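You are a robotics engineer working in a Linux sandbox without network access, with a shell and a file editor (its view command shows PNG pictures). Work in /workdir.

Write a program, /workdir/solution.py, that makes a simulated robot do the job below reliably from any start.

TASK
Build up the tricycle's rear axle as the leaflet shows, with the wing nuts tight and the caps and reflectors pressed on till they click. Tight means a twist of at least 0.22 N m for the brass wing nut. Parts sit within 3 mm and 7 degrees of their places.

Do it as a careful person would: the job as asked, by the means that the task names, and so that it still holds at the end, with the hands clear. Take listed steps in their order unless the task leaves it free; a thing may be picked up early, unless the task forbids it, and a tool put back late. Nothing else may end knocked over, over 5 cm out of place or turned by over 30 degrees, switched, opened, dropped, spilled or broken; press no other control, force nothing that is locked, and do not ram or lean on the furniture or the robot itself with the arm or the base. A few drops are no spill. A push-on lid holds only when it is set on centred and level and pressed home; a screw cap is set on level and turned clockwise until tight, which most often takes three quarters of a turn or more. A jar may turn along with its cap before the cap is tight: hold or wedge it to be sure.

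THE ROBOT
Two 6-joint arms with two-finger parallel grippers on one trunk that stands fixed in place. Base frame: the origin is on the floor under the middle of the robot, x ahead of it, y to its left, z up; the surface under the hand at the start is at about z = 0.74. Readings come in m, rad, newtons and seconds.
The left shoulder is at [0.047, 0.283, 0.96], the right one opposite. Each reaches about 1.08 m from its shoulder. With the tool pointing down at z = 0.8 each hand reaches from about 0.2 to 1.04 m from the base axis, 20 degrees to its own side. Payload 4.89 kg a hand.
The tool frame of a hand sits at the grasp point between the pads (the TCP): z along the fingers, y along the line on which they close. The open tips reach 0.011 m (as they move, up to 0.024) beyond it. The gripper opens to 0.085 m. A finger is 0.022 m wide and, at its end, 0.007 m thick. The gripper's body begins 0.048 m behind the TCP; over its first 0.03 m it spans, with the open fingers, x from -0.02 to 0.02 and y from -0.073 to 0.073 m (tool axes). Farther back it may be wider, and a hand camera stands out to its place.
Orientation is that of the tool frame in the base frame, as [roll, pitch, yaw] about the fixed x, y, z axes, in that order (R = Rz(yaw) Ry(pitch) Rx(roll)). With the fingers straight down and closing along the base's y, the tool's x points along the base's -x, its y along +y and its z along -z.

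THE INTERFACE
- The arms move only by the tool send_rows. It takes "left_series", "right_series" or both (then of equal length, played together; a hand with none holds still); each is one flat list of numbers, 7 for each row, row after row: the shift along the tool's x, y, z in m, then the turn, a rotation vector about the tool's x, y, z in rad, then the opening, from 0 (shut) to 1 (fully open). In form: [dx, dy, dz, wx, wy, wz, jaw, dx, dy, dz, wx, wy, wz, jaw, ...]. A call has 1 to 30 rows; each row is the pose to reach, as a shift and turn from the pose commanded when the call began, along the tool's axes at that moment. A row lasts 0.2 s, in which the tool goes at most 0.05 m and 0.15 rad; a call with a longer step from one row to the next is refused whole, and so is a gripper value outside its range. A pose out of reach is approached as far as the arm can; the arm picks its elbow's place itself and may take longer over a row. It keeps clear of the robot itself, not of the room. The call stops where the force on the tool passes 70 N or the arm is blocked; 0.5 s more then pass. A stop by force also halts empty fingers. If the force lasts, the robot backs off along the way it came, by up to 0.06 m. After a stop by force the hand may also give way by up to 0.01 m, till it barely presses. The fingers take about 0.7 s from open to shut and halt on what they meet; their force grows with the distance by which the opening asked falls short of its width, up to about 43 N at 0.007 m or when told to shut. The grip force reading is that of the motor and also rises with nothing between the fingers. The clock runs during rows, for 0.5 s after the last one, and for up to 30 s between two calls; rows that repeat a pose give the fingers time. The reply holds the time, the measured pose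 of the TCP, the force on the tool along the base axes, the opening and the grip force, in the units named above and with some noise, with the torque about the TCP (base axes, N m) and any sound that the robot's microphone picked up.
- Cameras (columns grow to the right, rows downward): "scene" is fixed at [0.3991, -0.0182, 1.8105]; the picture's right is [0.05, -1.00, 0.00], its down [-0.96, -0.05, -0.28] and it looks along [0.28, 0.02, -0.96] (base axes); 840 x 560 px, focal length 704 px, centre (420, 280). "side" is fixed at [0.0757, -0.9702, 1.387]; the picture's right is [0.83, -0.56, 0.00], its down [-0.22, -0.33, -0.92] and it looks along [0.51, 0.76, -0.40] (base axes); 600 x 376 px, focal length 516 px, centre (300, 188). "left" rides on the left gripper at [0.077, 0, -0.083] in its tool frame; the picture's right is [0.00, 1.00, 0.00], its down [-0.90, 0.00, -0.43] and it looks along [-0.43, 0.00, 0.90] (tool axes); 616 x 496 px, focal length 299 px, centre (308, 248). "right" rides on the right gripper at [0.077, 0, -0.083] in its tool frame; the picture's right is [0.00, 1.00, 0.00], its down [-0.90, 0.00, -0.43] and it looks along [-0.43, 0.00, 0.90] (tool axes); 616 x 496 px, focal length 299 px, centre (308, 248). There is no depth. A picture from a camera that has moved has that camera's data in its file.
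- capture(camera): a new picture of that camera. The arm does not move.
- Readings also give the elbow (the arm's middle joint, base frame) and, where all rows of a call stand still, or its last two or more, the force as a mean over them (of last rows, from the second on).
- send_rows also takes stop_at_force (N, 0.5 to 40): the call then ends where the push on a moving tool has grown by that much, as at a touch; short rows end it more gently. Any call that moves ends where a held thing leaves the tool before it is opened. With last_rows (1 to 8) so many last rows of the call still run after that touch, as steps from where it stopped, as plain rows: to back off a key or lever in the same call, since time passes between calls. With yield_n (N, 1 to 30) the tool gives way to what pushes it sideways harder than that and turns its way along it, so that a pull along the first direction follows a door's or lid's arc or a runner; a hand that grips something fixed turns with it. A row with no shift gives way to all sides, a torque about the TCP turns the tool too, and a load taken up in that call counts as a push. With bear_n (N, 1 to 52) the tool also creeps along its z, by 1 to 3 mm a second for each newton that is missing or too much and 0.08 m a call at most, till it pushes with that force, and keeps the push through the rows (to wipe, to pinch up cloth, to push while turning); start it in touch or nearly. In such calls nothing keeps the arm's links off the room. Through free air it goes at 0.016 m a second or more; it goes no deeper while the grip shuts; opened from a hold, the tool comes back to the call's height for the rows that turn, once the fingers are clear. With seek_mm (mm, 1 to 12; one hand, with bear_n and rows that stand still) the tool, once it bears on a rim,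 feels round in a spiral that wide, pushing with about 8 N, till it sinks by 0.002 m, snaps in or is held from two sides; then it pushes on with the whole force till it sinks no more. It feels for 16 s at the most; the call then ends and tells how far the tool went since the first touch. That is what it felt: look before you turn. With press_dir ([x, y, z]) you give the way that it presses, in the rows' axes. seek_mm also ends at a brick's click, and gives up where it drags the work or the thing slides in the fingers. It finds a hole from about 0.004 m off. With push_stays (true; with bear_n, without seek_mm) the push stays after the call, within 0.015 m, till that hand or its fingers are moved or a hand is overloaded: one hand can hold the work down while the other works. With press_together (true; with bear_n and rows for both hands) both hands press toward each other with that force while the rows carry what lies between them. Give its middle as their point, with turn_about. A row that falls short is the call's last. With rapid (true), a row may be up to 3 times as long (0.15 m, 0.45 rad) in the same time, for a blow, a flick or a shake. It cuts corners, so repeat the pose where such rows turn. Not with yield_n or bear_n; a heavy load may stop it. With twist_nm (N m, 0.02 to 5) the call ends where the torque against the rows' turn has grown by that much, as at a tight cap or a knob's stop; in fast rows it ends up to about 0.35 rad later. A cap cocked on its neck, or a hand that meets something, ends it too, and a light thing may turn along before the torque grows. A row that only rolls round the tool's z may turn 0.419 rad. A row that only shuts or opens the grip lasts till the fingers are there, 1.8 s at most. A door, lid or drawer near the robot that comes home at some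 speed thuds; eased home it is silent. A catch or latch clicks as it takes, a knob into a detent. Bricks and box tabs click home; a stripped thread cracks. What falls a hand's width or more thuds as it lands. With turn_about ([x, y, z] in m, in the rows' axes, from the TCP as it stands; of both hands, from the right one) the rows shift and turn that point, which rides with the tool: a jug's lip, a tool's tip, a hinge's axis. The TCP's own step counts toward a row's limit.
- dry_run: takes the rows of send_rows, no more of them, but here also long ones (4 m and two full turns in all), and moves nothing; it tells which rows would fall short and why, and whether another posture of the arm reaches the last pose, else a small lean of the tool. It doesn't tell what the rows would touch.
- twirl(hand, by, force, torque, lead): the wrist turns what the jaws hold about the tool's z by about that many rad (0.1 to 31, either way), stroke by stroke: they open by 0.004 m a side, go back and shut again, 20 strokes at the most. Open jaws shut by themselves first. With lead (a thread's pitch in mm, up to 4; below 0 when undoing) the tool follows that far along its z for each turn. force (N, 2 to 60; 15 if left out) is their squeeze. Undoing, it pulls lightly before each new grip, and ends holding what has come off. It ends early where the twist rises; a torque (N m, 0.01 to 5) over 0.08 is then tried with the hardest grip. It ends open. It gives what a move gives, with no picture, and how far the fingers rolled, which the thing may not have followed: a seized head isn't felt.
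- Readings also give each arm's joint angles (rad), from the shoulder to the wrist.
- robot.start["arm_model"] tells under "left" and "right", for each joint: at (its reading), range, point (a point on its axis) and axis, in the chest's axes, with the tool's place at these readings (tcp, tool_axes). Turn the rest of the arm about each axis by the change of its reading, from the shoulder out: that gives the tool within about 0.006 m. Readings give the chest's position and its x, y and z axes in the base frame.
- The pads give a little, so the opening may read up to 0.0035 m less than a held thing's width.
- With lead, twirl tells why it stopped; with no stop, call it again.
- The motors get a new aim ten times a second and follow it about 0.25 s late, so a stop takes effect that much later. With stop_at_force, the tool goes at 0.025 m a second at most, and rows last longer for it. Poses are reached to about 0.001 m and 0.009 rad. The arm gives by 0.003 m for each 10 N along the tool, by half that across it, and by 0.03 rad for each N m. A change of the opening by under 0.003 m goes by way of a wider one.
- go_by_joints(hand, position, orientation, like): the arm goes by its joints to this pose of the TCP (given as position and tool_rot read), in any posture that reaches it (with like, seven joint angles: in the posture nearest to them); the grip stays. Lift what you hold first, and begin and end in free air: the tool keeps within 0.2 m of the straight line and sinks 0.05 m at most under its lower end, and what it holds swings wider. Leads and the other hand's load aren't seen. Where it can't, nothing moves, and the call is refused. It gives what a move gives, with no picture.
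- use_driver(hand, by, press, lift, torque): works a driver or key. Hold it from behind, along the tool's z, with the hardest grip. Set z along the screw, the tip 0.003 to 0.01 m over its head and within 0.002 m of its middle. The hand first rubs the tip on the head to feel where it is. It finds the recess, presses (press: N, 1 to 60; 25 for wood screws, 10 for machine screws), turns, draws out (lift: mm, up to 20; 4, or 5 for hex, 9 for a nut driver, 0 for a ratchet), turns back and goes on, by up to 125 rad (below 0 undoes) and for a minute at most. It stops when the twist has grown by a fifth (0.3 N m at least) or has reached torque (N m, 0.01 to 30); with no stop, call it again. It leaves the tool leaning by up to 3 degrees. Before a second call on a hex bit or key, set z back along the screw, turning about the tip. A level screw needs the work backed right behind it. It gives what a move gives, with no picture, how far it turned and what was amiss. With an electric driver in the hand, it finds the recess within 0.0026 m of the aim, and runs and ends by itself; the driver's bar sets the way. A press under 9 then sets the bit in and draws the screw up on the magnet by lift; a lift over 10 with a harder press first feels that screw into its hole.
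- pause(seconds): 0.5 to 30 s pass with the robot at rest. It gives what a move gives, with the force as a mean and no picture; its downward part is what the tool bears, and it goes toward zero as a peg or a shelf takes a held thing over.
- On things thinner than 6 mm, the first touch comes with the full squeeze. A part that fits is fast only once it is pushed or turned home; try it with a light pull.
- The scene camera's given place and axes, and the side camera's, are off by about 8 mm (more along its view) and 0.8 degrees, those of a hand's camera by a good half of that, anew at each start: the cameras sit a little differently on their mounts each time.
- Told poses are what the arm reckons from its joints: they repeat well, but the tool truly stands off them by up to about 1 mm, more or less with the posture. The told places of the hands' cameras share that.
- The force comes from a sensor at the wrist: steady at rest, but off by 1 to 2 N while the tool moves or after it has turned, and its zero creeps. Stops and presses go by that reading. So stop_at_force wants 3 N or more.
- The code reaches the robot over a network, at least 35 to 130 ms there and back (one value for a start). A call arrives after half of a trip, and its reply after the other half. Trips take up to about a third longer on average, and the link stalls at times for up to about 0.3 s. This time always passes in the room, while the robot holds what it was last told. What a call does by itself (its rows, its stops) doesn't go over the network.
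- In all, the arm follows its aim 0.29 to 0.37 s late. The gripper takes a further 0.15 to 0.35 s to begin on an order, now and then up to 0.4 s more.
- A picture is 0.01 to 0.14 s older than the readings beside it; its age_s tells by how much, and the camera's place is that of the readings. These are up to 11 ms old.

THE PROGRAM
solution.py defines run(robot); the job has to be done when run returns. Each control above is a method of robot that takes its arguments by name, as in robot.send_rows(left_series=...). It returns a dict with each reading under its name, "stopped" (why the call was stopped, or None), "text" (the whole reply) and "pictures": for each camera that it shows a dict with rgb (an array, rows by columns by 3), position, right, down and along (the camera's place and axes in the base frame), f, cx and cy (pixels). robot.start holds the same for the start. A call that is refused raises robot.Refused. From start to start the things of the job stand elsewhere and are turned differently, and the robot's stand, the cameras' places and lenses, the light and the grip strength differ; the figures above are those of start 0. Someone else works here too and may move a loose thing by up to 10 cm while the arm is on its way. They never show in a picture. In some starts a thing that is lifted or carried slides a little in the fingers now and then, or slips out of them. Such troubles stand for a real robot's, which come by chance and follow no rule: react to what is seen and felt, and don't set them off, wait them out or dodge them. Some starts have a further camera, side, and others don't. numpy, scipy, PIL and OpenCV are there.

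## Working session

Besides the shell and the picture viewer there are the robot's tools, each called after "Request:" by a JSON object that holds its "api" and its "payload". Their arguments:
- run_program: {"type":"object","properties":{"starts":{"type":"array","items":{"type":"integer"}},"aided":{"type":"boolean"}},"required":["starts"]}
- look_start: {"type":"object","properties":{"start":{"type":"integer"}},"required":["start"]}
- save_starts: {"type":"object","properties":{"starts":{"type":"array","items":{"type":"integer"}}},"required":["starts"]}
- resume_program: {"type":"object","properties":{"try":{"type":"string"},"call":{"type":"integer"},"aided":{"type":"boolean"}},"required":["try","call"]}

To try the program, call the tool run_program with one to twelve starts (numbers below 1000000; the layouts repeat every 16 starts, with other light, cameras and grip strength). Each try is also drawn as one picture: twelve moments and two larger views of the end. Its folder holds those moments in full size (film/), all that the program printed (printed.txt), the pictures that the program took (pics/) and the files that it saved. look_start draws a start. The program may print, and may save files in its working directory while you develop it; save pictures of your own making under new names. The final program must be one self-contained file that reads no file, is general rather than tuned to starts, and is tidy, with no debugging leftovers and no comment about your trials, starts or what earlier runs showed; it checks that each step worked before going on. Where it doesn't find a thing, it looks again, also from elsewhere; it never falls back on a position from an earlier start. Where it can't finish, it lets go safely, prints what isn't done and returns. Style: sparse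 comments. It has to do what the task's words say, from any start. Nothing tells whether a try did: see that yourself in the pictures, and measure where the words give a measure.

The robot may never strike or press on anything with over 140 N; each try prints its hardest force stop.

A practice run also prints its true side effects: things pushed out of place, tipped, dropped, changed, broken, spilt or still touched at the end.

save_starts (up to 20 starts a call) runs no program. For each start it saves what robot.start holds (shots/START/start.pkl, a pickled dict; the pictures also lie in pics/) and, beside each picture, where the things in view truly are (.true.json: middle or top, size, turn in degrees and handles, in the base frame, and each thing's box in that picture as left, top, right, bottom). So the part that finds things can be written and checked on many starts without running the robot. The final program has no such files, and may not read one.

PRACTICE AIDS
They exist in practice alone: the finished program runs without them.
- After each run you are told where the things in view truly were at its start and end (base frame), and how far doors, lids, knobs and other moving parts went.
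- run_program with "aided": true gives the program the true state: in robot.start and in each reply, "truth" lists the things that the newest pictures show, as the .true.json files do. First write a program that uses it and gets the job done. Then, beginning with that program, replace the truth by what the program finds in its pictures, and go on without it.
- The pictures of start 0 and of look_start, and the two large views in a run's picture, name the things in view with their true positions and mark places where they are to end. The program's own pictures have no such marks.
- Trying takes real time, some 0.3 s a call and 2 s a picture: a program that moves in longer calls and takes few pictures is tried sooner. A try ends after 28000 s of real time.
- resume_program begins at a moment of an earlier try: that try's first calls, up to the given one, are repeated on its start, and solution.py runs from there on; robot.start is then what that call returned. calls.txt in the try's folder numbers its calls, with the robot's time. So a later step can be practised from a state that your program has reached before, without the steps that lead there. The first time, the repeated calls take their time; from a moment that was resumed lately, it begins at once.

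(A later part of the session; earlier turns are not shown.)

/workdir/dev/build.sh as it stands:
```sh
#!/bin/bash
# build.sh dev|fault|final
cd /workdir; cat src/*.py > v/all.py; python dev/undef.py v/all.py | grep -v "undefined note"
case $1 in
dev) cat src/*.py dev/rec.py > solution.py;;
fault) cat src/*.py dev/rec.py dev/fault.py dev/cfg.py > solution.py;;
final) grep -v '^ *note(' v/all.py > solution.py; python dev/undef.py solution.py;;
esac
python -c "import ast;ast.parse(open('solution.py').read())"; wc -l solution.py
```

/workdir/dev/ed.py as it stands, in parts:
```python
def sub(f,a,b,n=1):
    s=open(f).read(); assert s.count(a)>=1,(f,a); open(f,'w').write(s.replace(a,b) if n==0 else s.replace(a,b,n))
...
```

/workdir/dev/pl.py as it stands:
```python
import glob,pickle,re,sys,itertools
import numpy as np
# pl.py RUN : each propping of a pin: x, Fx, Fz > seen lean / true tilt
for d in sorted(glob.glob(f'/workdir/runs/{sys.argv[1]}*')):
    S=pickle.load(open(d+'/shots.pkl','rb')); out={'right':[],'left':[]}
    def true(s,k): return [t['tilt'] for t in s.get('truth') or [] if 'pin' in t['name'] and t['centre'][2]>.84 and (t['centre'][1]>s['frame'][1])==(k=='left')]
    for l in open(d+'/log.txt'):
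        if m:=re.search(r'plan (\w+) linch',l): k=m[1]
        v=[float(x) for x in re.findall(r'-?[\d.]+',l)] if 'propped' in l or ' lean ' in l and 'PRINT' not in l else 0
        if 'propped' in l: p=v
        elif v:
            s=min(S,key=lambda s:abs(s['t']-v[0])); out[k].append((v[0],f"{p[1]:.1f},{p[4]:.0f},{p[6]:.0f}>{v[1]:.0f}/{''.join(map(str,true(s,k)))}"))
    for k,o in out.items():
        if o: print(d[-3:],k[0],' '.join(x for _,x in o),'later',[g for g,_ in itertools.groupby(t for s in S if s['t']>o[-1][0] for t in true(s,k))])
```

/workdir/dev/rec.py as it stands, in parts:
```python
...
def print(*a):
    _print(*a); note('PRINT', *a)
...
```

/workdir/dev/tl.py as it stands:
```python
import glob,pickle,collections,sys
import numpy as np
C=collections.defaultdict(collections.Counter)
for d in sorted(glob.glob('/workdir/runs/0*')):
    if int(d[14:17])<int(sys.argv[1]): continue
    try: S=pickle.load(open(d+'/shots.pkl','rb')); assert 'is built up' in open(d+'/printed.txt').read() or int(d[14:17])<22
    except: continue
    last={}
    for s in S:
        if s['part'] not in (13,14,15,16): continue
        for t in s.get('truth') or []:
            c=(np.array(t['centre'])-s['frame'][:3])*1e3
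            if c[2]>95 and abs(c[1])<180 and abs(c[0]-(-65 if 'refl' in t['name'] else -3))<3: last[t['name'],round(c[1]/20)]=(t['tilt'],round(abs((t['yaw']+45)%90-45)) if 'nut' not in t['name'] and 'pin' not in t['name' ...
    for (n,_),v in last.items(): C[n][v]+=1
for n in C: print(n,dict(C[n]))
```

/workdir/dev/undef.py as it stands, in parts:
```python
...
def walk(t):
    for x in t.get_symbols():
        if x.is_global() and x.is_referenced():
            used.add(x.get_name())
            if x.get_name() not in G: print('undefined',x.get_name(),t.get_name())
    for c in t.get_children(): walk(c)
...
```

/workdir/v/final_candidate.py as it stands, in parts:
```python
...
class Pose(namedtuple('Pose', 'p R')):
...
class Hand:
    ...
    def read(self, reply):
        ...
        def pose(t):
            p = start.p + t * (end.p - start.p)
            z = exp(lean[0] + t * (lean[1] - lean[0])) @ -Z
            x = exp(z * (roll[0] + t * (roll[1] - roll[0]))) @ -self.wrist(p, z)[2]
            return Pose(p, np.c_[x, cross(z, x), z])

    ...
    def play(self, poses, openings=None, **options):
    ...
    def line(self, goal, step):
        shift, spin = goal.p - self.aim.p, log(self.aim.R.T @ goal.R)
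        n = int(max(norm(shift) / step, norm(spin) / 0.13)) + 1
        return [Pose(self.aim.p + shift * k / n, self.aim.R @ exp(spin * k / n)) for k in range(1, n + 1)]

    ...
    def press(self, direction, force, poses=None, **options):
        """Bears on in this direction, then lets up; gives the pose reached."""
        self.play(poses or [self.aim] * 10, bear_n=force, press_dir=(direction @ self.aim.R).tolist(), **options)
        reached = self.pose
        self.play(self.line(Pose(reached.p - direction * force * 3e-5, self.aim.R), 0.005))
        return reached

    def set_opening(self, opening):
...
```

Request:
{"api": "run_program", "payload": {"starts": [236,256,257,258,259,261,263,264,265,267,269,270], "aided": true}}

```text
start 236: the program ran to its end; ended at 984 s after 421 calls; force stops 0; side effects: none; picture: runs/046_start236/film.png
truly, at the start (base frame, m): axle spacer middle [0.643, 0.08, 0.757], turned 0.0 degrees; axle washer middle [0.643, 0.13, 0.763], turned 0.0 degrees; axle washer middle [0.643, 0.17, 0.763], turned 0.0 degrees; repainted wheel middle [0.85, 0.39, 0.82], turned 0.0 degrees; linch pin middle [0.7, -0.235, 0.772], turned -90.0 degrees; axle spacer middle [0.643, 0.0, 0.757], turned 0.0 degrees; axle washer middle [0.643, -0.05, 0.763], turned 0.0 degrees; axle washer middle [0.643, -0.09, 0.763], turned 0.0 degrees; repainted wheel middle [0.85, -0.31, 0.82], turned 0.0 degrees; linch pin middle [0.7, -0.335, 0.772], turned -90.0 degrees; rubber tread middle [0.66, 0.365, 0.764], turned -90.0 degrees; axle cap middle [0.643, 0.219, 0.762], turned 0.0 degrees; tail reflector middle [0.642, -0.23, 0.761], turned -90.0 degrees; brass wing nut middle [0.688, -0.402, 0.747], turned 3.0 degrees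; axle cap middle [0.643, -0.14, 0.762], turned 0.0 degrees; tail reflector middle [0.642, -0.34, 0.761], turned -90.0 degrees
truly, at the end (base frame, m): axle spacer middle [0.797, 0.137, 0.84], turned 0.0 degrees; axle washer middle [0.797, 0.15, 0.84], turned 0.0 degrees; axle washer middle [0.797, 0.19, 0.84], turned 0.0 degrees; repainted wheel middle [0.797, 0.17, 0.839], turned 0.0 degrees; linch pin middle [0.797, 0.198, 0.846], turned -90.0 degrees; axle spacer middle [0.797, -0.057, 0.84], turned 0.0 degrees; axle washer middle [0.797, -0.071, 0.84], turned 0.0 degrees; axle washer middle [0.797, -0.112, 0.84], turned 0.0 degrees; repainted wheel middle [0.797, -0.091, 0.839], turned 0.0 degrees; linch pin middle [0.797, -0.118, 0.846], turned -90.0 degrees; rubber tread middle [0.797, 0.04, 0.861], turned -90.0 degrees; axle cap middle [0.797, 0.213, 0.84], turned 0.0 degrees; tail reflector middle [0.735, 0.088, 0.842], turned -90.0 degrees; brass wing nut middle [0.797, -0.018, 0.875], turned -157.0 degrees; axle cap middle [0.797, -0.133, 0.84], turned 0.0 degrees; tail reflector middle [0.735, -0.008, 0.842], turned -90.0 degrees
The rear axle is built up.

start 256: the program ran to its end; ended at 829 s after 378 calls; force stops 0; side effects: none; picture: runs/046_start256/film.png
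truly, at the start (base frame, m): axle spacer middle [0.643, 0.08, 0.757], turned 0.0 degrees; axle washer middle [0.643, 0.13, 0.763], turned 0.0 degrees; axle washer middle [0.643, 0.17, 0.763], turned 0.0 degrees; repainted wheel middle [0.85, 0.39, 0.82], turned 0.0 degrees; linch pin middle [0.7, -0.235, 0.772], turned -90.0 degrees; axle spacer middle [0.643, 0.0, 0.757], turned 0.0 degrees; axle washer middle [0.643, -0.05, 0.763], turned 0.0 degrees; axle washer middle [0.643, -0.09, 0.763], turned 0.0 degrees; repainted wheel middle [0.85, -0.31, 0.82], turned 0.0 degrees; linch pin middle [0.7, -0.335, 0.772], turned -90.0 degrees; rubber tread middle [0.66, 0.365, 0.764], turned -90.0 degrees; axle cap middle [0.643, 0.219, 0.762], turned 0.0 degrees; tail reflector middle [0.642, -0.23, 0.761], turned -90.0 degrees; brass wing nut middle [0.821, -0.148, 0.751], turned 147.0 degrees; axle cap middle [0.643, -0.14, 0.762], turned 0.0 degrees; tail reflector middle [0.642, -0.34, 0.761], turned -90.0 degrees
truly, at the end (base frame, m): axle spacer middle [0.797, 0.137, 0.84], turned 0.0 degrees; axle washer middle [0.797, 0.15, 0.84], turned 0.0 degrees; axle washer middle [0.797, 0.19, 0.84], turned 0.0 degrees; repainted wheel middle [0.797, 0.17, 0.839], turned 0.0 degrees; linch pin middle [0.797, 0.197, 0.846], turned -89.0 degrees; axle spacer middle [0.797, -0.057, 0.84], turned 0.0 degrees; axle washer middle [0.797, -0.071, 0.84], turned 0.0 degrees; axle washer middle [0.797, -0.111, 0.84], turned 0.0 degrees; repainted wheel middle [0.797, -0.091, 0.839], turned 0.0 degrees; linch pin middle [0.797, -0.118, 0.846], turned -90.0 degrees; rubber tread middle [0.797, 0.04, 0.861], turned -90.0 degrees; axle cap middle [0.797, 0.213, 0.84], turned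 0.0 degrees; tail reflector middle [0.735, 0.088, 0.842], turned -90.0 degrees; brass wing nut middle [0.797, 0.098, 0.875], turned -6.0 degrees; axle cap middle [0.797, -0.133, 0.84], turned 0.0 degrees; tail reflector middle [0.735, -0.008, 0.842], turned -90.0 degrees
The rear axle is built up.

start 257: the program ran to its end; ended at 1204 s after 611 calls; force stops 0; side effects: none; picture: runs/046_start257/film.png
truly, at the start (base frame, m): axle spacer middle [0.643, 0.03, 0.757], turned 0.0 degrees; axle washer middle [0.643, 0.08, 0.763], turned 0.0 degrees; axle washer middle [0.643, 0.12, 0.763], turned 0.0 degrees; repainted wheel middle [0.85, 0.34, 0.82], turned 0.0 degrees; linch pin middle [0.7, -0.285, 0.772], turned -90.0 degrees; axle spacer middle [0.643, -0.05, 0.757], turned 0.0 degrees; axle washer middle [0.643, -0.1, 0.763], turned 0.0 degrees; axle washer middle [0.643, -0.14, 0.763], turned 0.0 degrees; repainted wheel middle [0.85, -0.36, 0.82], turned 0.0 degrees; linch pin middle [0.7, -0.385, 0.772], turned -90.0 degrees; rubber tread middle [0.66, 0.315, 0.764], turned -90.0 degrees; axle cap middle [0.643, 0.17, 0.762], turned 0.0 degrees; tail reflector middle [0.642, -0.28, 0.761], turned -90.0 degrees; brass wing nut middle [0.819, -0.165, 0.751], turned -175.0 degrees; axle cap middle [0.643, -0.19, 0.762], turned 0.0 degrees; tail reflector middle [0.642, -0.39, 0.761], turned -90.0 degrees
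truly, at the end (base frame, m): axle spacer middle [0.797, 0.087, 0.84], turned 0.0 degrees; axle washer middle [0.797, 0.1, 0.84], turned 0.0 degrees; axle washer middle [0.797, 0.141, 0.84], turned 0.0 degrees; repainted wheel middle [0.797, 0.12, 0.84], turned 0.0 degrees; axle spacer middle [0.797, -0.107, 0.84], turned 0.0 degrees; axle washer middle [0.797, -0.12, 0.84], turned 0.0 degrees; axle washer middle [0.797, -0.161, 0.84], turned 0.0 degrees; repainted wheel middle [0.797, -0.141, 0.84], turned 0.0 degrees; linch pin middle [0.797, -0.168, 0.846], turned -89.0 degrees; rubber tread middle [0.797, -0.01, 0.861], turned -90.0 degrees; axle cap middle [0.797, 0.163, 0.84], turned 0.0 degrees; tail reflector middle [0.735, 0.038, 0.842], turned -90.0 degrees; brass wing nut middle [0.797, 0.048, 0.875], turned -27.0 degrees; axle cap middle [0.797, -0.183, 0.84], turned 0.0 degrees; tail reflector middle [0.735, -0.058, 0.842], turned -90.0 degrees; brass wing nut middle [0.797, -0.068, 0.875], turned -102.0 degrees
left wing nut: the part has slipped in the right hand
left wing nut: the part has slipped in the right hand
The rear axle is built up.

start 258: the program ran to its end; ended at 873 s after 381 calls; force stops 0; side effects: none; picture: runs/046_start258/film.png
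truly, at the start (base frame, m): axle spacer middle [0.643, 0.08, 0.757], turned 0.0 degrees; axle washer middle [0.643, 0.13, 0.763], turned 0.0 degrees; axle washer middle [0.643, 0.17, 0.763], turned 0.0 degrees; repainted wheel middle [0.85, 0.39, 0.82], turned 0.0 degrees; linch pin middle [0.7, -0.235, 0.772], turned -90.0 degrees; axle spacer middle [0.643, 0.0, 0.757], turned 0.0 degrees; axle washer middle [0.643, -0.05, 0.763], turned 0.0 degrees; axle washer middle [0.643, -0.09, 0.763], turned 0.0 degrees; repainted wheel middle [0.85, -0.31, 0.82], turned 0.0 degrees; linch pin middle [0.7, -0.335, 0.772], turned -90.0 degrees; rubber tread middle [0.66, 0.365, 0.764], turned -90.0 degrees; axle cap middle [0.643, 0.22, 0.762], turned 0.0 degrees; tail reflector middle [0.642, -0.23, 0.761], turned -90.0 degrees; brass wing nut middle [0.978, -0.221, 0.751], turned 31.0 degrees; axle cap middle [0.643, -0.14, 0.762], turned 0.0 degrees; tail reflector middle [0.642, -0.34, 0.761], turned -90.0 degrees
truly, at the end (base frame, m): axle spacer middle [0.797, 0.137, 0.84], turned 0.0 degrees; axle washer middle [0.797, 0.15, 0.84], turned 0.0 degrees; axle washer middle [0.797, 0.191, 0.84], turned 0.0 degrees; repainted wheel middle [0.797, 0.17, 0.839], turned 0.0 degrees; linch pin middle [0.797, 0.198, 0.846], turned -90.0 degrees; axle spacer middle [0.797, -0.057, 0.84], turned 0.0 degrees; axle washer middle [0.797, -0.07, 0.84], turned 0.0 degrees; axle washer middle [0.797, -0.111, 0.84], turned 0.0 degrees; repainted wheel middle [0.797, -0.09, 0.84], turned 0.0 degrees; linch pin middle [0.797, -0.118, 0.846], turned -90.0 degrees; rubber tread middle [0.797, 0.04, 0.861], turned -90.0 degrees; axle cap middle [0.797, 0.213, 0.84], turned 0.0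 degrees; tail reflector middle [0.735, 0.088, 0.842], turned -90.0 degrees; brass wing nut middle [0.797, -0.018, 0.875], turned 133.0 degrees; axle cap middle [0.797, -0.133, 0.84], turned 0.0 degrees; tail reflector middle [0.735, -0.008, 0.842], turned -90.0 degrees
The rear axle is built up.

start 259: the program ran to its end; ended at 1034 s after 466 calls; force stops 0; side effects: none; picture: runs/046_start259/film.png
truly, at the start (base frame, m): axle spacer middle [0.743, 0.18, 0.757], turned 0.0 degrees; axle washer middle [0.743, 0.23, 0.763], turned 0.0 degrees; axle washer middle [0.743, 0.27, 0.763], turned 0.0 degrees; repainted wheel middle [0.95, 0.49, 0.82], turned 0.0 degrees; linch pin middle [0.8, -0.135, 0.772], turned -90.0 degrees; axle spacer middle [0.743, 0.1, 0.757], turned 0.0 degrees; axle washer middle [0.743, 0.05, 0.763], turned 0.0 degrees; axle washer middle [0.743, 0.01, 0.763], turned 0.0 degrees; repainted wheel middle [0.95, -0.21, 0.82], turned 0.0 degrees; linch pin middle [0.8, -0.235, 0.772], turned -90.0 degrees; rubber tread middle [0.76, 0.465, 0.764], turned -90.0 degrees; axle cap middle [0.743, 0.319, 0.762], turned 0.0 degrees; tail reflector middle [0.742, -0.13, 0.761], turned -90.0 degrees; brass wing nut middle [0.819, -0.005, 0.751], turned -106.0 degrees; axle cap middle [0.743, -0.04, 0.762], turned 0.0 degrees; tail reflector middle [0.742, -0.24, 0.761], turned -90.0 degrees
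truly, at the end (base frame, m): axle spacer middle [0.897, 0.237, 0.84], turned 0.0 degrees; axle washer middle [0.897, 0.25, 0.84], turned 0.0 degrees; axle washer middle [0.897, 0.29, 0.84], turned 0.0 degrees; repainted wheel middle [0.897, 0.27, 0.84], turned 0.0 degrees; linch pin middle [0.897, 0.297, 0.846], turned -90.0 degrees; axle spacer middle [0.897, 0.043, 0.84], turned 0.0 degrees; axle washer middle [0.897, 0.029, 0.84], turned 0.0 degrees; axle washer middle [0.897, -0.011, 0.84], turned 0.0 degrees; repainted wheel middle [0.897, 0.009, 0.839], turned 0.0 degrees; linch pin middle [0.897, -0.018, 0.846], turned -90.0 degrees; rubber tread middle [0.896, 0.139, 0.861], turned -90.0 degrees; axle cap middle [0.897, 0.313, 0.84], turned 0.0 degrees; tail reflector middle [0.835, 0.188, 0.842], turned -90.0 degrees; brass wing nut middle [0.897, 0.198, 0.875], turned 103.0 degrees; axle cap middle [0.897, -0.033, 0.84], turned 0.0 degrees; tail reflector middle [0.835, 0.092, 0.842], turned -90.0 degrees
right wing nut: it is not where it was
right wheel: it does not slide home
The rear axle is built up.

start 261: the program ran to its end; ended at 886 s after 386 calls; force stops 0; side effects: none; picture: runs/046_start261/film.png
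truly, at the start (base frame, m): axle spacer middle [0.643, 0.13, 0.757], turned 0.0 degrees; axle washer middle [0.643, 0.18, 0.763], turned 0.0 degrees; axle washer middle [0.643, 0.22, 0.763], turned 0.0 degrees; repainted wheel middle [0.85, 0.44, 0.82], turned 0.0 degrees; linch pin middle [0.7, -0.185, 0.772], turned -90.0 degrees; axle spacer middle [0.643, 0.05, 0.757], turned 0.0 degrees; axle washer middle [0.643, 0.0, 0.763], turned 0.0 degrees; axle washer middle [0.643, -0.04, 0.763], turned 0.0 degrees; repainted wheel middle [0.85, -0.26, 0.82], turned 0.0 degrees; linch pin middle [0.7, -0.285, 0.772], turned -90.0 degrees; rubber tread middle [0.66, 0.415, 0.764], turned -90.0 degrees; axle cap middle [0.643, 0.27, 0.762], turned 0.0 degrees; tail reflector middle [0.642, -0.18, 0.761], turned -90.0 degrees; brass wing nut middle [0.854, -0.119, 0.751], turned -112.0 degrees; axle cap middle [0.643, -0.09, 0.762], turned 0.0 degrees; tail reflector middle [0.642, -0.29, 0.761], turned -90.0 degrees
truly, at the end (base frame, m): axle spacer middle [0.797, 0.187, 0.84], turned 0.0 degrees; axle washer middle [0.797, 0.2, 0.84], turned 0.0 degrees; axle washer middle [0.797, 0.241, 0.84], turned 0.0 degrees; repainted wheel middle [0.797, 0.22, 0.84], turned 0.0 degrees; linch pin middle [0.797, 0.248, 0.846], turned -90.0 degrees; axle spacer middle [0.797, -0.007, 0.84], turned 0.0 degrees; axle washer middle [0.797, -0.02, 0.84], turned 0.0 degrees; axle washer middle [0.797, -0.061, 0.84], turned 0.0 degrees; repainted wheel middle [0.797, -0.04, 0.839], turned 0.0 degrees; linch pin middle [0.797, -0.068, 0.846], turned -90.0 degrees; rubber tread middle [0.796, 0.09, 0.861], turned -90.0 degrees; axle cap middle [0.797, 0.263, 0.84], turned 0.0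 degrees; tail reflector middle [0.735, 0.138, 0.842], turned -90.0 degrees; brass wing nut middle [0.797, 0.148, 0.875], turned 17.0 degrees; axle cap middle [0.797, -0.083, 0.84], turned 0.0 degrees; tail reflector middle [0.735, 0.042, 0.842], turned -90.0 degrees
The rear axle is built up.

start 263: the program ran to its end; ended at 1234 s after 643 calls; force stops 0; side effects: none; picture: runs/046_start263/film.png
truly, at the start (base frame, m): axle spacer middle [0.643, 0.08, 0.757], turned 0.0 degrees; axle washer middle [0.643, 0.13, 0.763], turned 0.0 degrees; axle washer middle [0.643, 0.17, 0.763], turned 0.0 degrees; repainted wheel middle [0.85, 0.39, 0.82], turned 0.0 degrees; linch pin middle [0.7, -0.235, 0.772], turned -90.0 degrees; axle spacer middle [0.643, 0.0, 0.757], turned 0.0 degrees; axle washer middle [0.643, -0.05, 0.763], turned 0.0 degrees; axle washer middle [0.643, -0.09, 0.763], turned 0.0 degrees; repainted wheel middle [0.85, -0.31, 0.82], turned 0.0 degrees; linch pin middle [0.7, -0.335, 0.772], turned -90.0 degrees; rubber tread middle [0.66, 0.365, 0.764], turned -90.0 degrees; axle cap middle [0.643, 0.219, 0.762], turned 0.0 degrees; tail reflector middle [0.642, -0.23, 0.761], turned -90.0 degrees; brass wing nut middle [0.622, -0.394, 0.751], turned 46.0 degrees; axle cap middle [0.643, -0.14, 0.762], turned 0.0 degrees; tail reflector middle [0.642, -0.34, 0.761], turned -90.0 degrees
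truly, at the end (base frame, m): axle spacer middle [0.797, 0.137, 0.84], turned 0.0 degrees; axle washer middle [0.797, 0.15, 0.84], turned 0.0 degrees; axle washer middle [0.797, 0.19, 0.84], turned 0.0 degrees; repainted wheel middle [0.797, 0.17, 0.84], turned 0.0 degrees; linch pin middle [0.797, 0.198, 0.846], turned -90.0 degrees; axle spacer middle [0.797, -0.057, 0.84], turned 0.0 degrees; axle washer middle [0.797, -0.071, 0.84], turned 0.0 degrees; axle washer middle [0.797, -0.111, 0.84], turned 0.0 degrees; repainted wheel middle [0.797, -0.091, 0.839], turned 0.0 degrees; linch pin middle [0.797, -0.118, 0.846], turned -90.0 degrees; rubber tread middle [0.797, 0.041, 0.861], turned -90.0 degrees; axle cap middle [0.797, 0.213, 0.84], turned 0.0 degrees; tail reflector middle [0.735, 0.088, 0.842], turned -90.0 degrees; brass wing nut middle [0.797, -0.018, 0.875], turned 158.0 degrees; axle cap middle [0.797, -0.133, 0.84], turned 0.0 degrees; tail reflector middle [0.735, -0.008, 0.842], turned -90.0 degrees
tread: the part has slipped in the left hand
The rear axle is built up.

start 264: the program ran to its end; ended at 945 s after 419 calls; force stops 0; side effects: none; picture: runs/046_start264/film.png
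truly, at the start (base frame, m): axle spacer middle [0.643, 0.08, 0.757], turned 0.0 degrees; axle washer middle [0.643, 0.13, 0.763], turned 0.0 degrees; axle washer middle [0.643, 0.17, 0.763], turned 0.0 degrees; repainted wheel middle [0.85, 0.39, 0.82], turned 0.0 degrees; linch pin middle [0.7, -0.235, 0.772], turned -90.0 degrees; axle spacer middle [0.643, 0.0, 0.757], turned 0.0 degrees; axle washer middle [0.643, -0.05, 0.763], turned 0.0 degrees; axle washer middle [0.643, -0.09, 0.763], turned 0.0 degrees; repainted wheel middle [0.85, -0.31, 0.82], turned 0.0 degrees; linch pin middle [0.7, -0.335, 0.772], turned -90.0 degrees; rubber tread middle [0.66, 0.365, 0.764], turned -90.0 degrees; axle cap middle [0.643, 0.219, 0.762], turned 0.0 degrees; tail reflector middle [0.642, -0.23, 0.761], turned -90.0 degrees; brass wing nut middle [0.73, -0.388, 0.748], turned 27.0 degrees; axle cap middle [0.643, -0.14, 0.762], turned 0.0 degrees; tail reflector middle [0.642, -0.34, 0.761], turned -90.0 degrees
truly, at the end (base frame, m): axle spacer middle [0.797, 0.137, 0.84], turned 0.0 degrees; axle washer middle [0.797, 0.15, 0.84], turned 0.0 degrees; axle washer middle [0.797, 0.19, 0.84], turned 0.0 degrees; repainted wheel middle [0.797, 0.17, 0.839], turned 0.0 degrees; axle spacer middle [0.797, -0.057, 0.84], turned 0.0 degrees; axle washer middle [0.797, -0.071, 0.84], turned 0.0 degrees; axle washer middle [0.797, -0.111, 0.84], turned 0.0 degrees; repainted wheel middle [0.797, -0.091, 0.84], turned 0.0 degrees; linch pin middle [0.797, -0.118, 0.846], turned -88.0 degrees; rubber tread middle [0.798, 0.04, 0.861], turned -90.0 degrees; axle cap middle [0.797, 0.213, 0.84], turned 0.0 degrees; tail reflector middle [0.735, 0.088, 0.842], turned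 -90.0 degrees; brass wing nut middle [0.797, -0.018, 0.875], turned 57.0 degrees; axle cap middle [0.797, -0.133, 0.84], turned 0.0 degrees; tail reflector middle [0.735, -0.008, 0.842], turned -90.0 degrees; brass wing nut middle [0.797, 0.098, 0.875], turned 56.0 degrees
right wing nut: the fingers have missed it
The rear axle is built up.

start 265: the program ran to its end; ended at 976 s after 426 calls; force stops 0; side effects: none; picture: runs/046_start265/film.png
truly, at the start (base frame, m): axle spacer middle [0.643, 0.18, 0.757], turned 0.0 degrees; axle washer middle [0.643, 0.23, 0.763], turned 0.0 degrees; axle washer middle [0.643, 0.27, 0.763], turned 0.0 degrees; repainted wheel middle [0.85, 0.49, 0.82], turned 0.0 degrees; linch pin middle [0.7, -0.135, 0.772], turned -90.0 degrees; axle spacer middle [0.643, 0.1, 0.757], turned 0.0 degrees; axle washer middle [0.643, 0.05, 0.763], turned 0.0 degrees; axle washer middle [0.643, 0.01, 0.763], turned 0.0 degrees; repainted wheel middle [0.85, -0.21, 0.82], turned 0.0 degrees; linch pin middle [0.7, -0.235, 0.772], turned -90.0 degrees; rubber tread middle [0.66, 0.465, 0.764], turned -90.0 degrees; axle cap middle [0.643, 0.319, 0.762], turned 0.0 degrees; tail reflector middle [0.642, -0.13, 0.761], turned -90.0 degrees; brass wing nut middle [0.649, -0.091, 0.75], turned -3.0 degrees; axle cap middle [0.643, -0.04, 0.762], turned 0.0 degrees; tail reflector middle [0.642, -0.24, 0.761], turned -90.0 degrees
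truly, at the end (base frame, m): axle spacer middle [0.797, 0.237, 0.84], turned 0.0 degrees; axle washer middle [0.797, 0.25, 0.84], turned 0.0 degrees; axle washer middle [0.797, 0.29, 0.84], turned 0.0 degrees; repainted wheel middle [0.797, 0.27, 0.84], turned 0.0 degrees; linch pin middle [0.797, 0.298, 0.846], turned -76.0 degrees; axle spacer middle [0.797, 0.043, 0.84], turned 0.0 degrees; axle washer middle [0.797, 0.029, 0.84], turned 0.0 degrees; axle washer middle [0.797, -0.011, 0.84], turned 0.0 degrees; repainted wheel middle [0.797, 0.009, 0.839], turned 0.0 degrees; linch pin middle [0.797, -0.018, 0.846], turned -90.0 degrees; rubber tread middle [0.796, 0.139, 0.861], turned -90.0 degrees; axle cap middle [0.797, 0.313, 0.84], turned 0.0 degrees; tail reflector middle [0.735, 0.188, 0.842], turned -90.0 degrees; brass wing nut middle [0.797, 0.082, 0.875], turned 113.0 degrees; axle cap middle [0.797, -0.033, 0.84], turned 0.0 degrees; tail reflector middle [0.735, 0.092, 0.842], turned -90.0 degrees
left wing nut: it is not where it was
The rear axle is built up.

start 267: the program ran to its end; ended at 1206 s after 521 calls; force stops 0; side effects: none; picture: runs/046_start267/film.png
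truly, at the start (base frame, m): axle spacer middle [0.643, 0.13, 0.757], turned 0.0 degrees; axle washer middle [0.643, 0.18, 0.763], turned 0.0 degrees; axle washer middle [0.643, 0.22, 0.763], turned 0.0 degrees; repainted wheel middle [0.85, 0.44, 0.82], turned 0.0 degrees; linch pin middle [0.7, -0.185, 0.772], turned -90.0 degrees; axle spacer middle [0.643, 0.05, 0.757], turned 0.0 degrees; axle washer middle [0.643, 0.0, 0.763], turned 0.0 degrees; axle washer middle [0.643, -0.04, 0.763], turned 0.0 degrees; repainted wheel middle [0.85, -0.26, 0.82], turned 0.0 degrees; linch pin middle [0.7, -0.285, 0.772], turned -90.0 degrees; rubber tread middle [0.66, 0.415, 0.764], turned -90.0 degrees; axle cap middle [0.643, 0.269, 0.762], turned 0.0 degrees; tail reflector middle [0.642, -0.18, 0.761], turned -90.0 degrees; brass wing nut middle [0.818, -0.335, 0.751], turned -60.0 degrees; axle cap middle [0.643, -0.09, 0.762], turned 0.0 degrees; tail reflector middle [0.642, -0.29, 0.761], turned -90.0 degrees
truly, at the end (base frame, m): axle spacer middle [0.797, 0.187, 0.84], turned 0.0 degrees; axle washer middle [0.797, 0.2, 0.84], turned 0.0 degrees; axle washer middle [0.797, 0.24, 0.84], turned 0.0 degrees; repainted wheel middle [0.797, 0.22, 0.84], turned 0.0 degrees; linch pin middle [0.797, 0.247, 0.846], turned 93.0 degrees; axle spacer middle [0.797, -0.007, 0.84], turned 0.0 degrees; axle washer middle [0.797, -0.021, 0.84], turned 0.0 degrees; axle washer middle [0.797, -0.061, 0.84], turned 0.0 degrees; repainted wheel middle [0.797, -0.041, 0.839], turned 0.0 degrees; linch pin middle [0.797, -0.068, 0.846], turned -90.0 degrees; rubber tread middle [0.797, 0.089, 0.861], turned -90.0 degrees; axle cap middle [0.797, 0.263, 0.84], turned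 0.0 degrees; tail reflector middle [0.735, 0.138, 0.842], turned -90.0 degrees; brass wing nut middle [0.797, 0.032, 0.875], turned 31.0 degrees; axle cap middle [0.797, -0.083, 0.84], turned 0.0 degrees; tail reflector middle [0.735, 0.042, 0.842], turned -90.0 degrees
right spacer: the part has slipped in the right hand
left linch pin: the part has slipped in the left hand
right wing nut: the part has slipped in the right hand
The rear axle is built up.

start 269: the program ran to its end; ended at 924 s after 411 calls; force stops 0; side effects: none; picture: runs/046_start269/film.png
truly, at the start (base frame, m): axle spacer middle [0.643, 0.08, 0.757], turned 0.0 degrees; axle washer middle [0.643, 0.13, 0.763], turned 0.0 degrees; axle washer middle [0.643, 0.17, 0.763], turned 0.0 degrees; repainted wheel middle [0.85, 0.39, 0.82], turned 0.0 degrees; linch pin middle [0.7, -0.235, 0.772], turned -90.0 degrees; axle spacer middle [0.643, 0.0, 0.757], turned 0.0 degrees; axle washer middle [0.643, -0.05, 0.763], turned 0.0 degrees; axle washer middle [0.643, -0.09, 0.763], turned 0.0 degrees; repainted wheel middle [0.85, -0.31, 0.82], turned 0.0 degrees; linch pin middle [0.7, -0.335, 0.772], turned -90.0 degrees; rubber tread middle [0.66, 0.365, 0.764], turned -90.0 degrees; axle cap middle [0.643, 0.22, 0.762], turned 0.0 degrees; tail reflector middle [0.642, -0.23, 0.761], turned -90.0 degrees; brass wing nut middle [0.752, -0.085, 0.751], turned 81.0 degrees; axle cap middle [0.643, -0.14, 0.762], turned 0.0 degrees; tail reflector middle [0.642, -0.34, 0.761], turned -90.0 degrees
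truly, at the end (base frame, m): axle spacer middle [0.797, 0.137, 0.84], turned 0.0 degrees; axle washer middle [0.797, 0.15, 0.84], turned 0.0 degrees; axle washer middle [0.797, 0.191, 0.84], turned 0.0 degrees; repainted wheel middle [0.797, 0.17, 0.84], turned 0.0 degrees; linch pin middle [0.797, 0.198, 0.846], turned -90.0 degrees; axle spacer middle [0.797, -0.057, 0.84], turned 0.0 degrees; axle washer middle [0.797, -0.07, 0.84], turned 0.0 degrees; axle washer middle [0.797, -0.111, 0.84], turned 1.0 degrees; repainted wheel middle [0.797, -0.091, 0.839], turned 0.0 degrees; linch pin middle [0.797, -0.118, 0.846], turned -109.0 degrees; rubber tread middle [0.798, 0.041, 0.861], turned -90.0 degrees; axle cap middle [0.797, 0.213, 0.84], turned 0.0 degrees; tail reflector middle [0.735, 0.088, 0.842], turned -90.0 degrees; brass wing nut middle [0.797, -0.018, 0.875], turned -119.0 degrees; axle cap middle [0.797, -0.133, 0.84], turned 0.0 degrees; tail reflector middle [0.735, -0.008, 0.842], turned -90.0 degrees
The rear axle is built up.

start 270: the program ran to its end; ended at 876 s after 400 calls; force stops 0; side effects: none; picture: runs/046_start270/film.png
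truly, at the start (base frame, m): axle spacer middle [0.693, 0.13, 0.757], turned 0.0 degrees; axle washer middle [0.693, 0.18, 0.763], turned 0.0 degrees; axle washer middle [0.693, 0.22, 0.763], turned 0.0 degrees; repainted wheel middle [0.9, 0.44, 0.82], turned 0.0 degrees; linch pin middle [0.75, -0.185, 0.772], turned -90.0 degrees; axle spacer middle [0.693, 0.05, 0.757], turned 0.0 degrees; axle washer middle [0.693, 0.0, 0.763], turned 0.0 degrees; axle washer middle [0.693, -0.04, 0.763], turned 0.0 degrees; repainted wheel middle [0.9, -0.26, 0.82], turned 0.0 degrees; linch pin middle [0.75, -0.285, 0.772], turned -90.0 degrees; rubber tread middle [0.71, 0.415, 0.764], turned -90.0 degrees; axle cap middle [0.693, 0.269, 0.762], turned 0.0 degrees; tail reflector middle [0.692, -0.18, 0.761], turned -90.0 degrees; brass wing nut middle [0.787, -0.108, 0.751], turned -7.0 degrees; axle cap middle [0.693, -0.09, 0.762], turned 0.0 degrees; tail reflector middle [0.692, -0.29, 0.761], turned -90.0 degrees
truly, at the end (base frame, m): axle spacer middle [0.847, 0.187, 0.84], turned 0.0 degrees; axle washer middle [0.847, 0.2, 0.84], turned 0.0 degrees; axle washer middle [0.847, 0.24, 0.84], turned 0.0 degrees; repainted wheel middle [0.847, 0.22, 0.84], turned 0.0 degrees; linch pin middle [0.847, 0.248, 0.847], turned -90.0 degrees; axle spacer middle [0.847, -0.007, 0.84], turned 0.0 degrees; axle washer middle [0.847, -0.021, 0.84], turned 0.0 degrees; axle washer middle [0.847, -0.061, 0.84], turned 0.0 degrees; repainted wheel middle [0.847, -0.041, 0.839], turned 0.0 degrees; linch pin middle [0.847, -0.068, 0.846], turned -90.0 degrees; rubber tread middle [0.848, 0.091, 0.861], turned -90.0 degrees; axle cap middle [0.847, 0.263, 0.84], turned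 0.0 degrees; tail reflector middle [0.785, 0.138, 0.842], turned -90.0 degrees; brass wing nut middle [0.847, 0.148, 0.875], turned 124.0 degrees; axle cap middle [0.847, -0.083, 0.84], turned 0.0 degrees; tail reflector middle [0.785, 0.042, 0.842], turned -90.0 degrees
The rear axle is built up.
```

```bash
cd /workdir; python dev/pl.py 046; python dev/tl.py 046; grep -h " lean " runs/046*/log.txt | awk '{printf "%s/%s ", $3,$4}'
```

```text
236 r 0.9,0,4>-5/5 0.7,4,2>-6/6 1.1,1,4>-3/4 later [4]
236 l 0.5,-6,7>-2/3 later [3]
256 r -0.2,-3,2>-2/3 later [3]
256 l 0.3,-0,3>-4/4 later [4]
257 r -0.1,-3,3>-1/3 later [3]
257 l 0.3,-4,6>-2/3 later [3]
258 r 0.3,-0,3>-3/5 later [5]
258 l 0.1,-4,3>-2/3 later [3]
259 r 0.3,-1,6>-3/4 later [4]
259 l 0.5,-3,3>-3/4 later [4]
261 r 0.2,-4,3>-1/3 later [3]
261 l 0.0,-0,3>-4/4 later [4]
263 r 0.4,-0,3>-6/6 0.5,1,4>2/3 later [3]
263 l 0.1,-3,3>-3/3 later [3]
264 r -0.4,-4,3>-1/3 later [3]
264 l -0.3,-0,3>-3/4 later [4]
265 r 0.8,-1,7>-4/4 later [4]
265 l -0.0,-0,2>-4/4 later [4]
267 r -0.5,-4,2>-1/3 later [3]
267 l -0.2,0,6>-4/5 later [5]
269 r 0.7,-0,3>-3/5 later [5]
269 l 0.3,-1,2>-2/4 later [4]
270 r 0.1,-0,3>-3/3 later [3]
270 l 0.4,-4,2>-1/2 later [2]
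axle spacer {(90, 0): 24}
axle washer {(90, 0): 53, (90, 1): 1}
repainted wheel {(90, 0): 27}
linch pin {(3, 0): 11, (4, 0): 9, (5, 0): 3, (2, 0): 1}
rubber tread {(0, 0): 12}
axle cap {(90, 0): 24}
brass wing nut {(0, 0): 14}
tail reflector {(90, 0): 24}
-4.906/0.6636 -5.772/0.6867 -3.096/0.6575 -1.866/0.7478 -1.618/0.7257 -4.465/0.7232 -0.5925/0.7338 -2.377/0.7943 -2.68/0.7051 -1.907/0.7686 -3.304/0.7628 -2.798/0.7933 -1.492/0.7658 -3.528/0.684 -6.402/0.6508 2.125/0.7177 -2.799/0.723 -1.162/0.7576 -3.012/0.7399 -4.071/0.7533 -4.225/0.7513 -0.5891/0.6862 -4.454/0.883 -3.051/0.7529 -2.394/0.7896 -2.587/0.6881 -1.401/0.7223 
```

View /workdir/runs/046_start264/film.png

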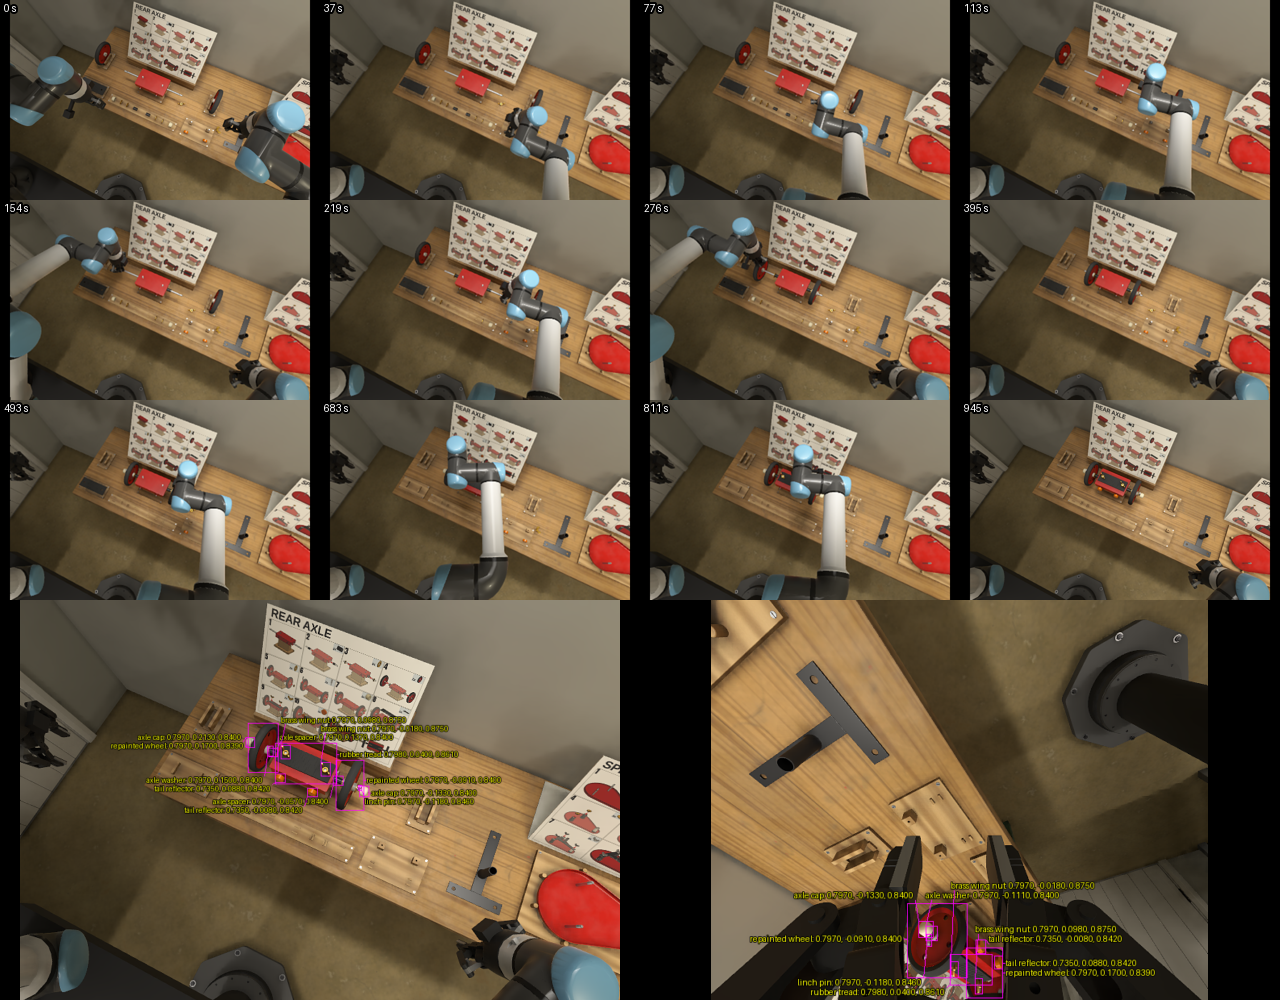

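```bash
cd /workdir && grep -n "tread\|PRINT" runs/046_start263/log.txt | cut -c1-170 | head -40; echo; grep -n "wheel\|PRINT\|slid\|rim\|sought" runs/046_start259/log.txt | cut -c1-170 | sed -n 8,45p
```

```text
95: 476.1 plan tread 3.5 left w56 off [ 0.   0.  16.9] tilt 0>0 turn 0 to [ -3.   0. 121.]
96: 485.9 sight tread [-0.1  0.1  0. ] 0.8
98: 500.0 PRINT tread: the part has slipped in the left hand
99: 518.0 inspect tread [-140.  325.   24.] [-137.5  318.6   24. ] 0 0.001949 0.2755
101: 533.8 inspect tread [ 12.  20. 128.] [-14.4   2.  129.9] 21.95 0.9411 0.7978
102: 533.8 push tread left [-14.4  -3.7 141.4] 6 [-86.9  23.3   0. ] 0.07928
103: 564.1 inspect tread [-14.    2.9 129.9] [-17.1   1.3 130.2] 21.95 0.9003 0.6963
104: 564.1 push tread left [ 57.1  42.5 146.7] 12 [-95.3 -55.    0. ] 0
105: 603.0 inspect tread [-83.5 -37.6 130.2] [-87.1 -77.7 234.3] 90 0.861 0.1403
106: 606.6 inspect tread [-83.5 -37.6 130.2] [-38.6  -5.6 120.4] 0 0.8896 0.7171
107: 606.6 plan tread 5.4 left w56 off [ 0.   0.  16.9] tilt 0>0 turn 1 to [ -3.   0. 121.]
108: 618.1 sight tread [-0.8 -0.2  0. ] 0.8
110: 627.8 sight tread [ 0.   1.3 -0.6] 0.85
112: 637.1 sight tread [-0.4  1.1  0. ] 0.83
168:1233.4 PRINT The rear axle is built up.

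50: 302.9 plan right wheel 0.4 right w22 off [-0.  0. 75.] tilt 15>15 turn 0 to [  -3. -131.  100.]
51: 307.7 sight right wheel [ 1.1 -0.1  0. ] 0.83
53: 317.7 sight right wheel [ 1.1  0.  -0.6] 0.5
54: 321.7 rim [  0.1 -60.9  -0.5]
55: 330.3 sought [ -0.  -15.9  -0.4]
56: 331.4 slid [  0.1 -15.8  -0.4] [-0.8 -1.  -2.7] True
57: 333.4 slid [  0.  -16.5  -0.3] [-1.1 -0.2 -3.7] True
58: 335.4 slid [ -0.1 -17.2  -0.2] [-1.2 -0.  -3.3] True
59: 337.5 slid [ -0.1 -17.1  -0.3] [ 1.   0.6 -3.4] True
60: 339.6 slid [ -0.1 -18.   -0.6] [ 0.4 -0.8 -2. ] True
61: 341.7 slid [  0.1 -18.5  -0.5] [ 0.9  0.2 -3.2] True
62: 341.7 PRINT right wheel: it does not slide home
63: 354.6 inspect right wheel [  -3.  -149.3   99.4] [  -2.8 -148.1   98.8] 90 0.9239 0.634
64: 354.6 plan right wheel 0.4 right w22 off [ 0.  0. 75.] tilt 15>15 turn 0 to [  -3. -131.  100.]
65: 358.5 sight right wheel [-0.4  0.1  0. ] 0.82
67: 365.5 slid [-0.1  0.5 -0.7] [-0.5 -3.8  1.4] False
68: 368.6 sight right wheel [0.2 0.8 0. ] 0.78
69: 368.6 plan left wheel 0.2 left w22 off [ 0.  0. 75.] tilt 15>15 turn 0 to [ -3. 131. 100.]
70: 376.6 sight left wheel [0.1 0.1 0. ] 0.81
72: 387.2 sight left wheel [ 0.4 -0.   0.3] 0.75
73: 395.9 slid [ 0.2 -1.  -0.3] [ 0.9  3.8 -2.3] False
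74: 399.0 sight left wheel [ 0.1 -0.6  0. ] 0.8
79: 424.8 slid [ 0.2 -0.4 -0.2] [ 0.7  1.5 -0.3] True
85: 455.1 slid [ 0.3 -4.7  0.1] [ 0.6  1.  -0.2] True
86: 457.3 slid [ 0.8 -4.9  0.5] [-0.4 -2.2 -1.3] True
87: 459.4 slid [ 0.9 -4.5  0.2] [-0.4  0.3 -1.2] True
88: 461.8 slid [0.2 0.9 0.1] [ 2.5 -5.3 -1.2] False
94: 490.4 slid [-0.1  0.2 -0.5] [-0.1  1.6  3.5] False
102: 532.2 slid [ 0.4 -0.2 -0.8] [-0.8 -0.3  3.5] False
110: 558.2 slid [ 0.3  1.2 -0.4] [-0.   1.8  0.3] True
118: 590.4 slid [-0.  -0.9 -0.1] [ 0.4 -1.6 -0.1] True
126: 629.9 slid [-0.  -0.5  0.2] [ 1.2  1.3 -0.7] True
160:1027.3 slid [-0.6 -0.3 -0.5] [ 1.3 -0.8 -1.9] True
162:1034.0 PRINT The rear axle is built up.
```

```bash
cd /workdir && grep -v "sight\|slid\|pressed\|gripped" runs/046_start263/log.txt | cut -c1-150 | awk '$1>560' | head -70
```

```text
 564.1 inspect tread [-14.    2.9 129.9] [-17.1   1.3 130.2] 21.95 0.9003 0.6963
 564.1 push tread left [ 57.1  42.5 146.7] 12 [-95.3 -55.    0. ] 0
 603.0 inspect tread [-83.5 -37.6 130.2] [-87.1 -77.7 234.3] 90 0.861 0.1403
 606.6 inspect tread [-83.5 -37.6 130.2] [-38.6  -5.6 120.4] 0 0.8896 0.7171
 606.6 plan tread 5.4 left w56 off [ 0.   0.  16.9] tilt 0>0 turn 1 to [ -3.   0. 121.]
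 637.1 plan left wing nut 1.9 right w41 off [11.3 -0.  26.7] tilt 30>30 turn 13 to [  35. -252.    0.]
 667.5 lowered [0.3 0.1 0. ] True
 670.8 plan left wing nut 4.5 right w17 off [-4.  0. 26.] tilt 0>0 turn 15 to [ -3.  58. 124.]
 694.1 on stud [ -1.2  58.  131.9]
 700.9 pull True [ -1.8  58.1 131.2]
 729.8 stroke 1 [24. 25. 28. 29. 30. 29. 31. 33. 33.] 27 []
 747.5 stroke 2 [25. 25. 27. 29. 28. 29. 29. 30. 32.] 28 []
 765.5 stroke 3 [23. 24. 27. 28. 27. 30. 31. 30. 29.] 27 []
 783.7 stroke 4 [23. 25. 28. 28. 30. 29. 30. 32. 33.] 27 []
 801.7 stroke 5 [22. 24. 26. 25. 31. 29. 29. 30. 31.] 28 []
 819.5 stroke 6 [24. 25. 30. 31. 30. 30. 26. 31. 30.] 28 []
 837.6 stroke 7 [23. 26. 29. 28. 31. 30. 29. 30. 30.] 29 []
 860.3 stroke 8 [23. 24. 27. 28. 28. 29. 31. 31. 32.] 28 []
 881.6 stroke 9 [24. 28. 29. 30. 30. 28. 29. 31. 29.] 26 []
 904.5 stroke 10 [22. 23. 24. 28. 27. 26. 29. 29. 29.] 27 []
 922.2 stroke 11 [17. 24. 13. 17. 37. 59.] 15 []
 923.9 plan right wing nut 3.0 right w17 off [ 0.  0. 27.] tilt 0>0 turn 1 to [ -3. -58. 124.]
 949.2 on stud [ -2.7 -58.8 131.2]
 955.6 pull True [ -3.1 -57.  130.8]
 981.7 stroke 0 [29. 27. 30. 31. 33. 35. 36. 37. 36.] 31 []
 999.3 stroke 1 [26. 26. 30. 32. 33. 32. 33. 35. 35.] 30 []
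1017.7 stroke 2 [26. 26. 30. 30. 32. 31. 34. 32. 33.] 30 []
1035.5 stroke 3 [27. 29. 30. 32. 33. 32. 34. 35. 33.] 31 []
1053.3 stroke 4 [28. 26. 30. 33. 33. 33. 33. 36. 36.] 32 []
1071.4 stroke 5 [25. 27. 31. 32. 33. 29. 31. 34. 32.] 32 []
1089.5 stroke 6 [27. 26. 31. 31. 33. 29. 33. 33. 34.] 32 []
1107.4 stroke 7 [30. 29. 31. 30. 34. 34. 34. 34. 35.] 31 []
1129.3 stroke 8 [27. 26. 31. 30. 32. 32. 32. 33. 35.] 30 []
1151.5 stroke 9 [25. 26. 29. 30. 29. 32. 31. 33. 32.] 31 []
1172.8 stroke 10 [24. 32. 37. 43. 49. 55. 57. 76.] 28 []
1174.5 plan right reflector 1.2 right w25 off [-3.5  0.  19.2] tilt 15>15 turn 0 to [-65. -48. 102.]
1202.7 plan left reflector 1.2 right w25 off [-3.5  0.  19.2] tilt 15>15 turn 0 to [-65.  48. 102.]
1233.4 PRINT The rear axle is built up.
```

```bash
cd /workdir && grep -n "\.press(" src/*.py | cut -c1-150; cat dev/undef.py; python - <<'E'
import ast
src=open('v/final_candidate.py').read()
t=ast.parse(src)
# locals assigned but never read
for f in ast.walk(t):
    if isinstance(f,ast.FunctionDef):
        st={n.id for n in ast.walk(f) if isinstance(n,ast.Name) and isinstance(n.ctx,ast.Store)}|{a.arg for a in f.args.args}
        ld={n.id for n in ast.walk(f) if isinstance(n,ast.Name) and isinstance(n.ctx,ast.Load)}
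        u=st-ld-{'_','self'}
        if u: print(f.name,u)
E
```

```text
src/80_job.py:84:                hand.press(-Z, 4, [hand.aim.shifted(way * t ** 2) for t in np.linspace(0, 1, 30)])
src/80_job.py:228:            hand.press(-out, 8, seek_mm=7 if part.failures else 4)
src/80_job.py:280:                hand.press(-out, force)
src/80_job.py:290:            hand.press(-Z, force, [nut.spun(-a) @ grip for a in turns[1:]])
# names and attributes that nothing defines
import ast,sys,builtins,symtable,numpy,cv2,scipy.ndimage,itertools,functools,re
from scipy.spatial.transform import Rotation
s=open(sys.argv[1]).read(); T=ast.parse(s); top=symtable.symtable(s,'x','exec')
G={x.get_name() for x in top.get_symbols() if x.is_assigned() or x.is_imported()}|set(dir(builtins)); used=set()
def walk(t):
    for x in t.get_symbols():
        if x.is_global() and x.is_referenced():
            used.add(x.get_name())
            if x.get_name() not in G: print('undefined',x.get_name(),t.get_name())
    for c in t.get_children(): walk(c)
walk(top)
D={n.attr for n in ast.walk(T) if isinstance(n,ast.Attribute) and isinstance(n.ctx,ast.Store)}|{n.name for n in ast.walk(T) if isinstance(n,ast.FunctionDef)}
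F=set(' '.join(re.findall(r"namedtuple\('\w+', '([^']*)'",s)).split())
L={a for m in (numpy,numpy.ndarray,numpy.linalg,cv2,scipy.ndimage,itertools,functools,re,Rotation,str,list,dict,set) for a in dir(m)}
A={n.attr for n in ast.walk(T) if isinstance(n,ast.Attribute) and isinstance(n.ctx,ast.Load)}
N={n.id for n in ast.walk(T) if isinstance(n,ast.Name) and isinstance(n.ctx,ast.Load)}
print('unknown attrs',A-D-F-L); print('unused',(D|G-set(dir(builtins)))-A-N)
```

```bash
cd /workdir && python - <<'E'
import sys; sys.path.insert(0,'dev')
from ed import *
f='src/50_hand.py'
sub(f,'''"""Bears on in this direction, then lets up; gives the pose reached."""''','''"""Bears on in this direction, then lets up."""''')
sub(f,"""        reached = self.pose
        self.play(self.line(Pose(reached.p - direction * force * 3e-5, self.aim.R), 0.005))
        return reached
""","""        self.play(self.line(Pose(self.pose.p - direction * force * 3e-5, self.aim.R), 0.005))
""")
E
dev/build.sh final; cp solution.py v/final_candidate.py; md5sum solution.py
```

```text
unknown attrs {'_replace', 'capture', 'Refused', 'send_rows', 'x', 'stop'}
unused {'__matmul__', '__init__', '__invert__', '__call__'}
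unknown attrs {'_replace', 'send_rows', 'capture', 'x', 'Refused', 'stop'}
unused {'__init__', '__call__', '__matmul__', '__invert__'}
1715 solution.py
9228bd6009f1751be413c487fce67e96  solution.py
```

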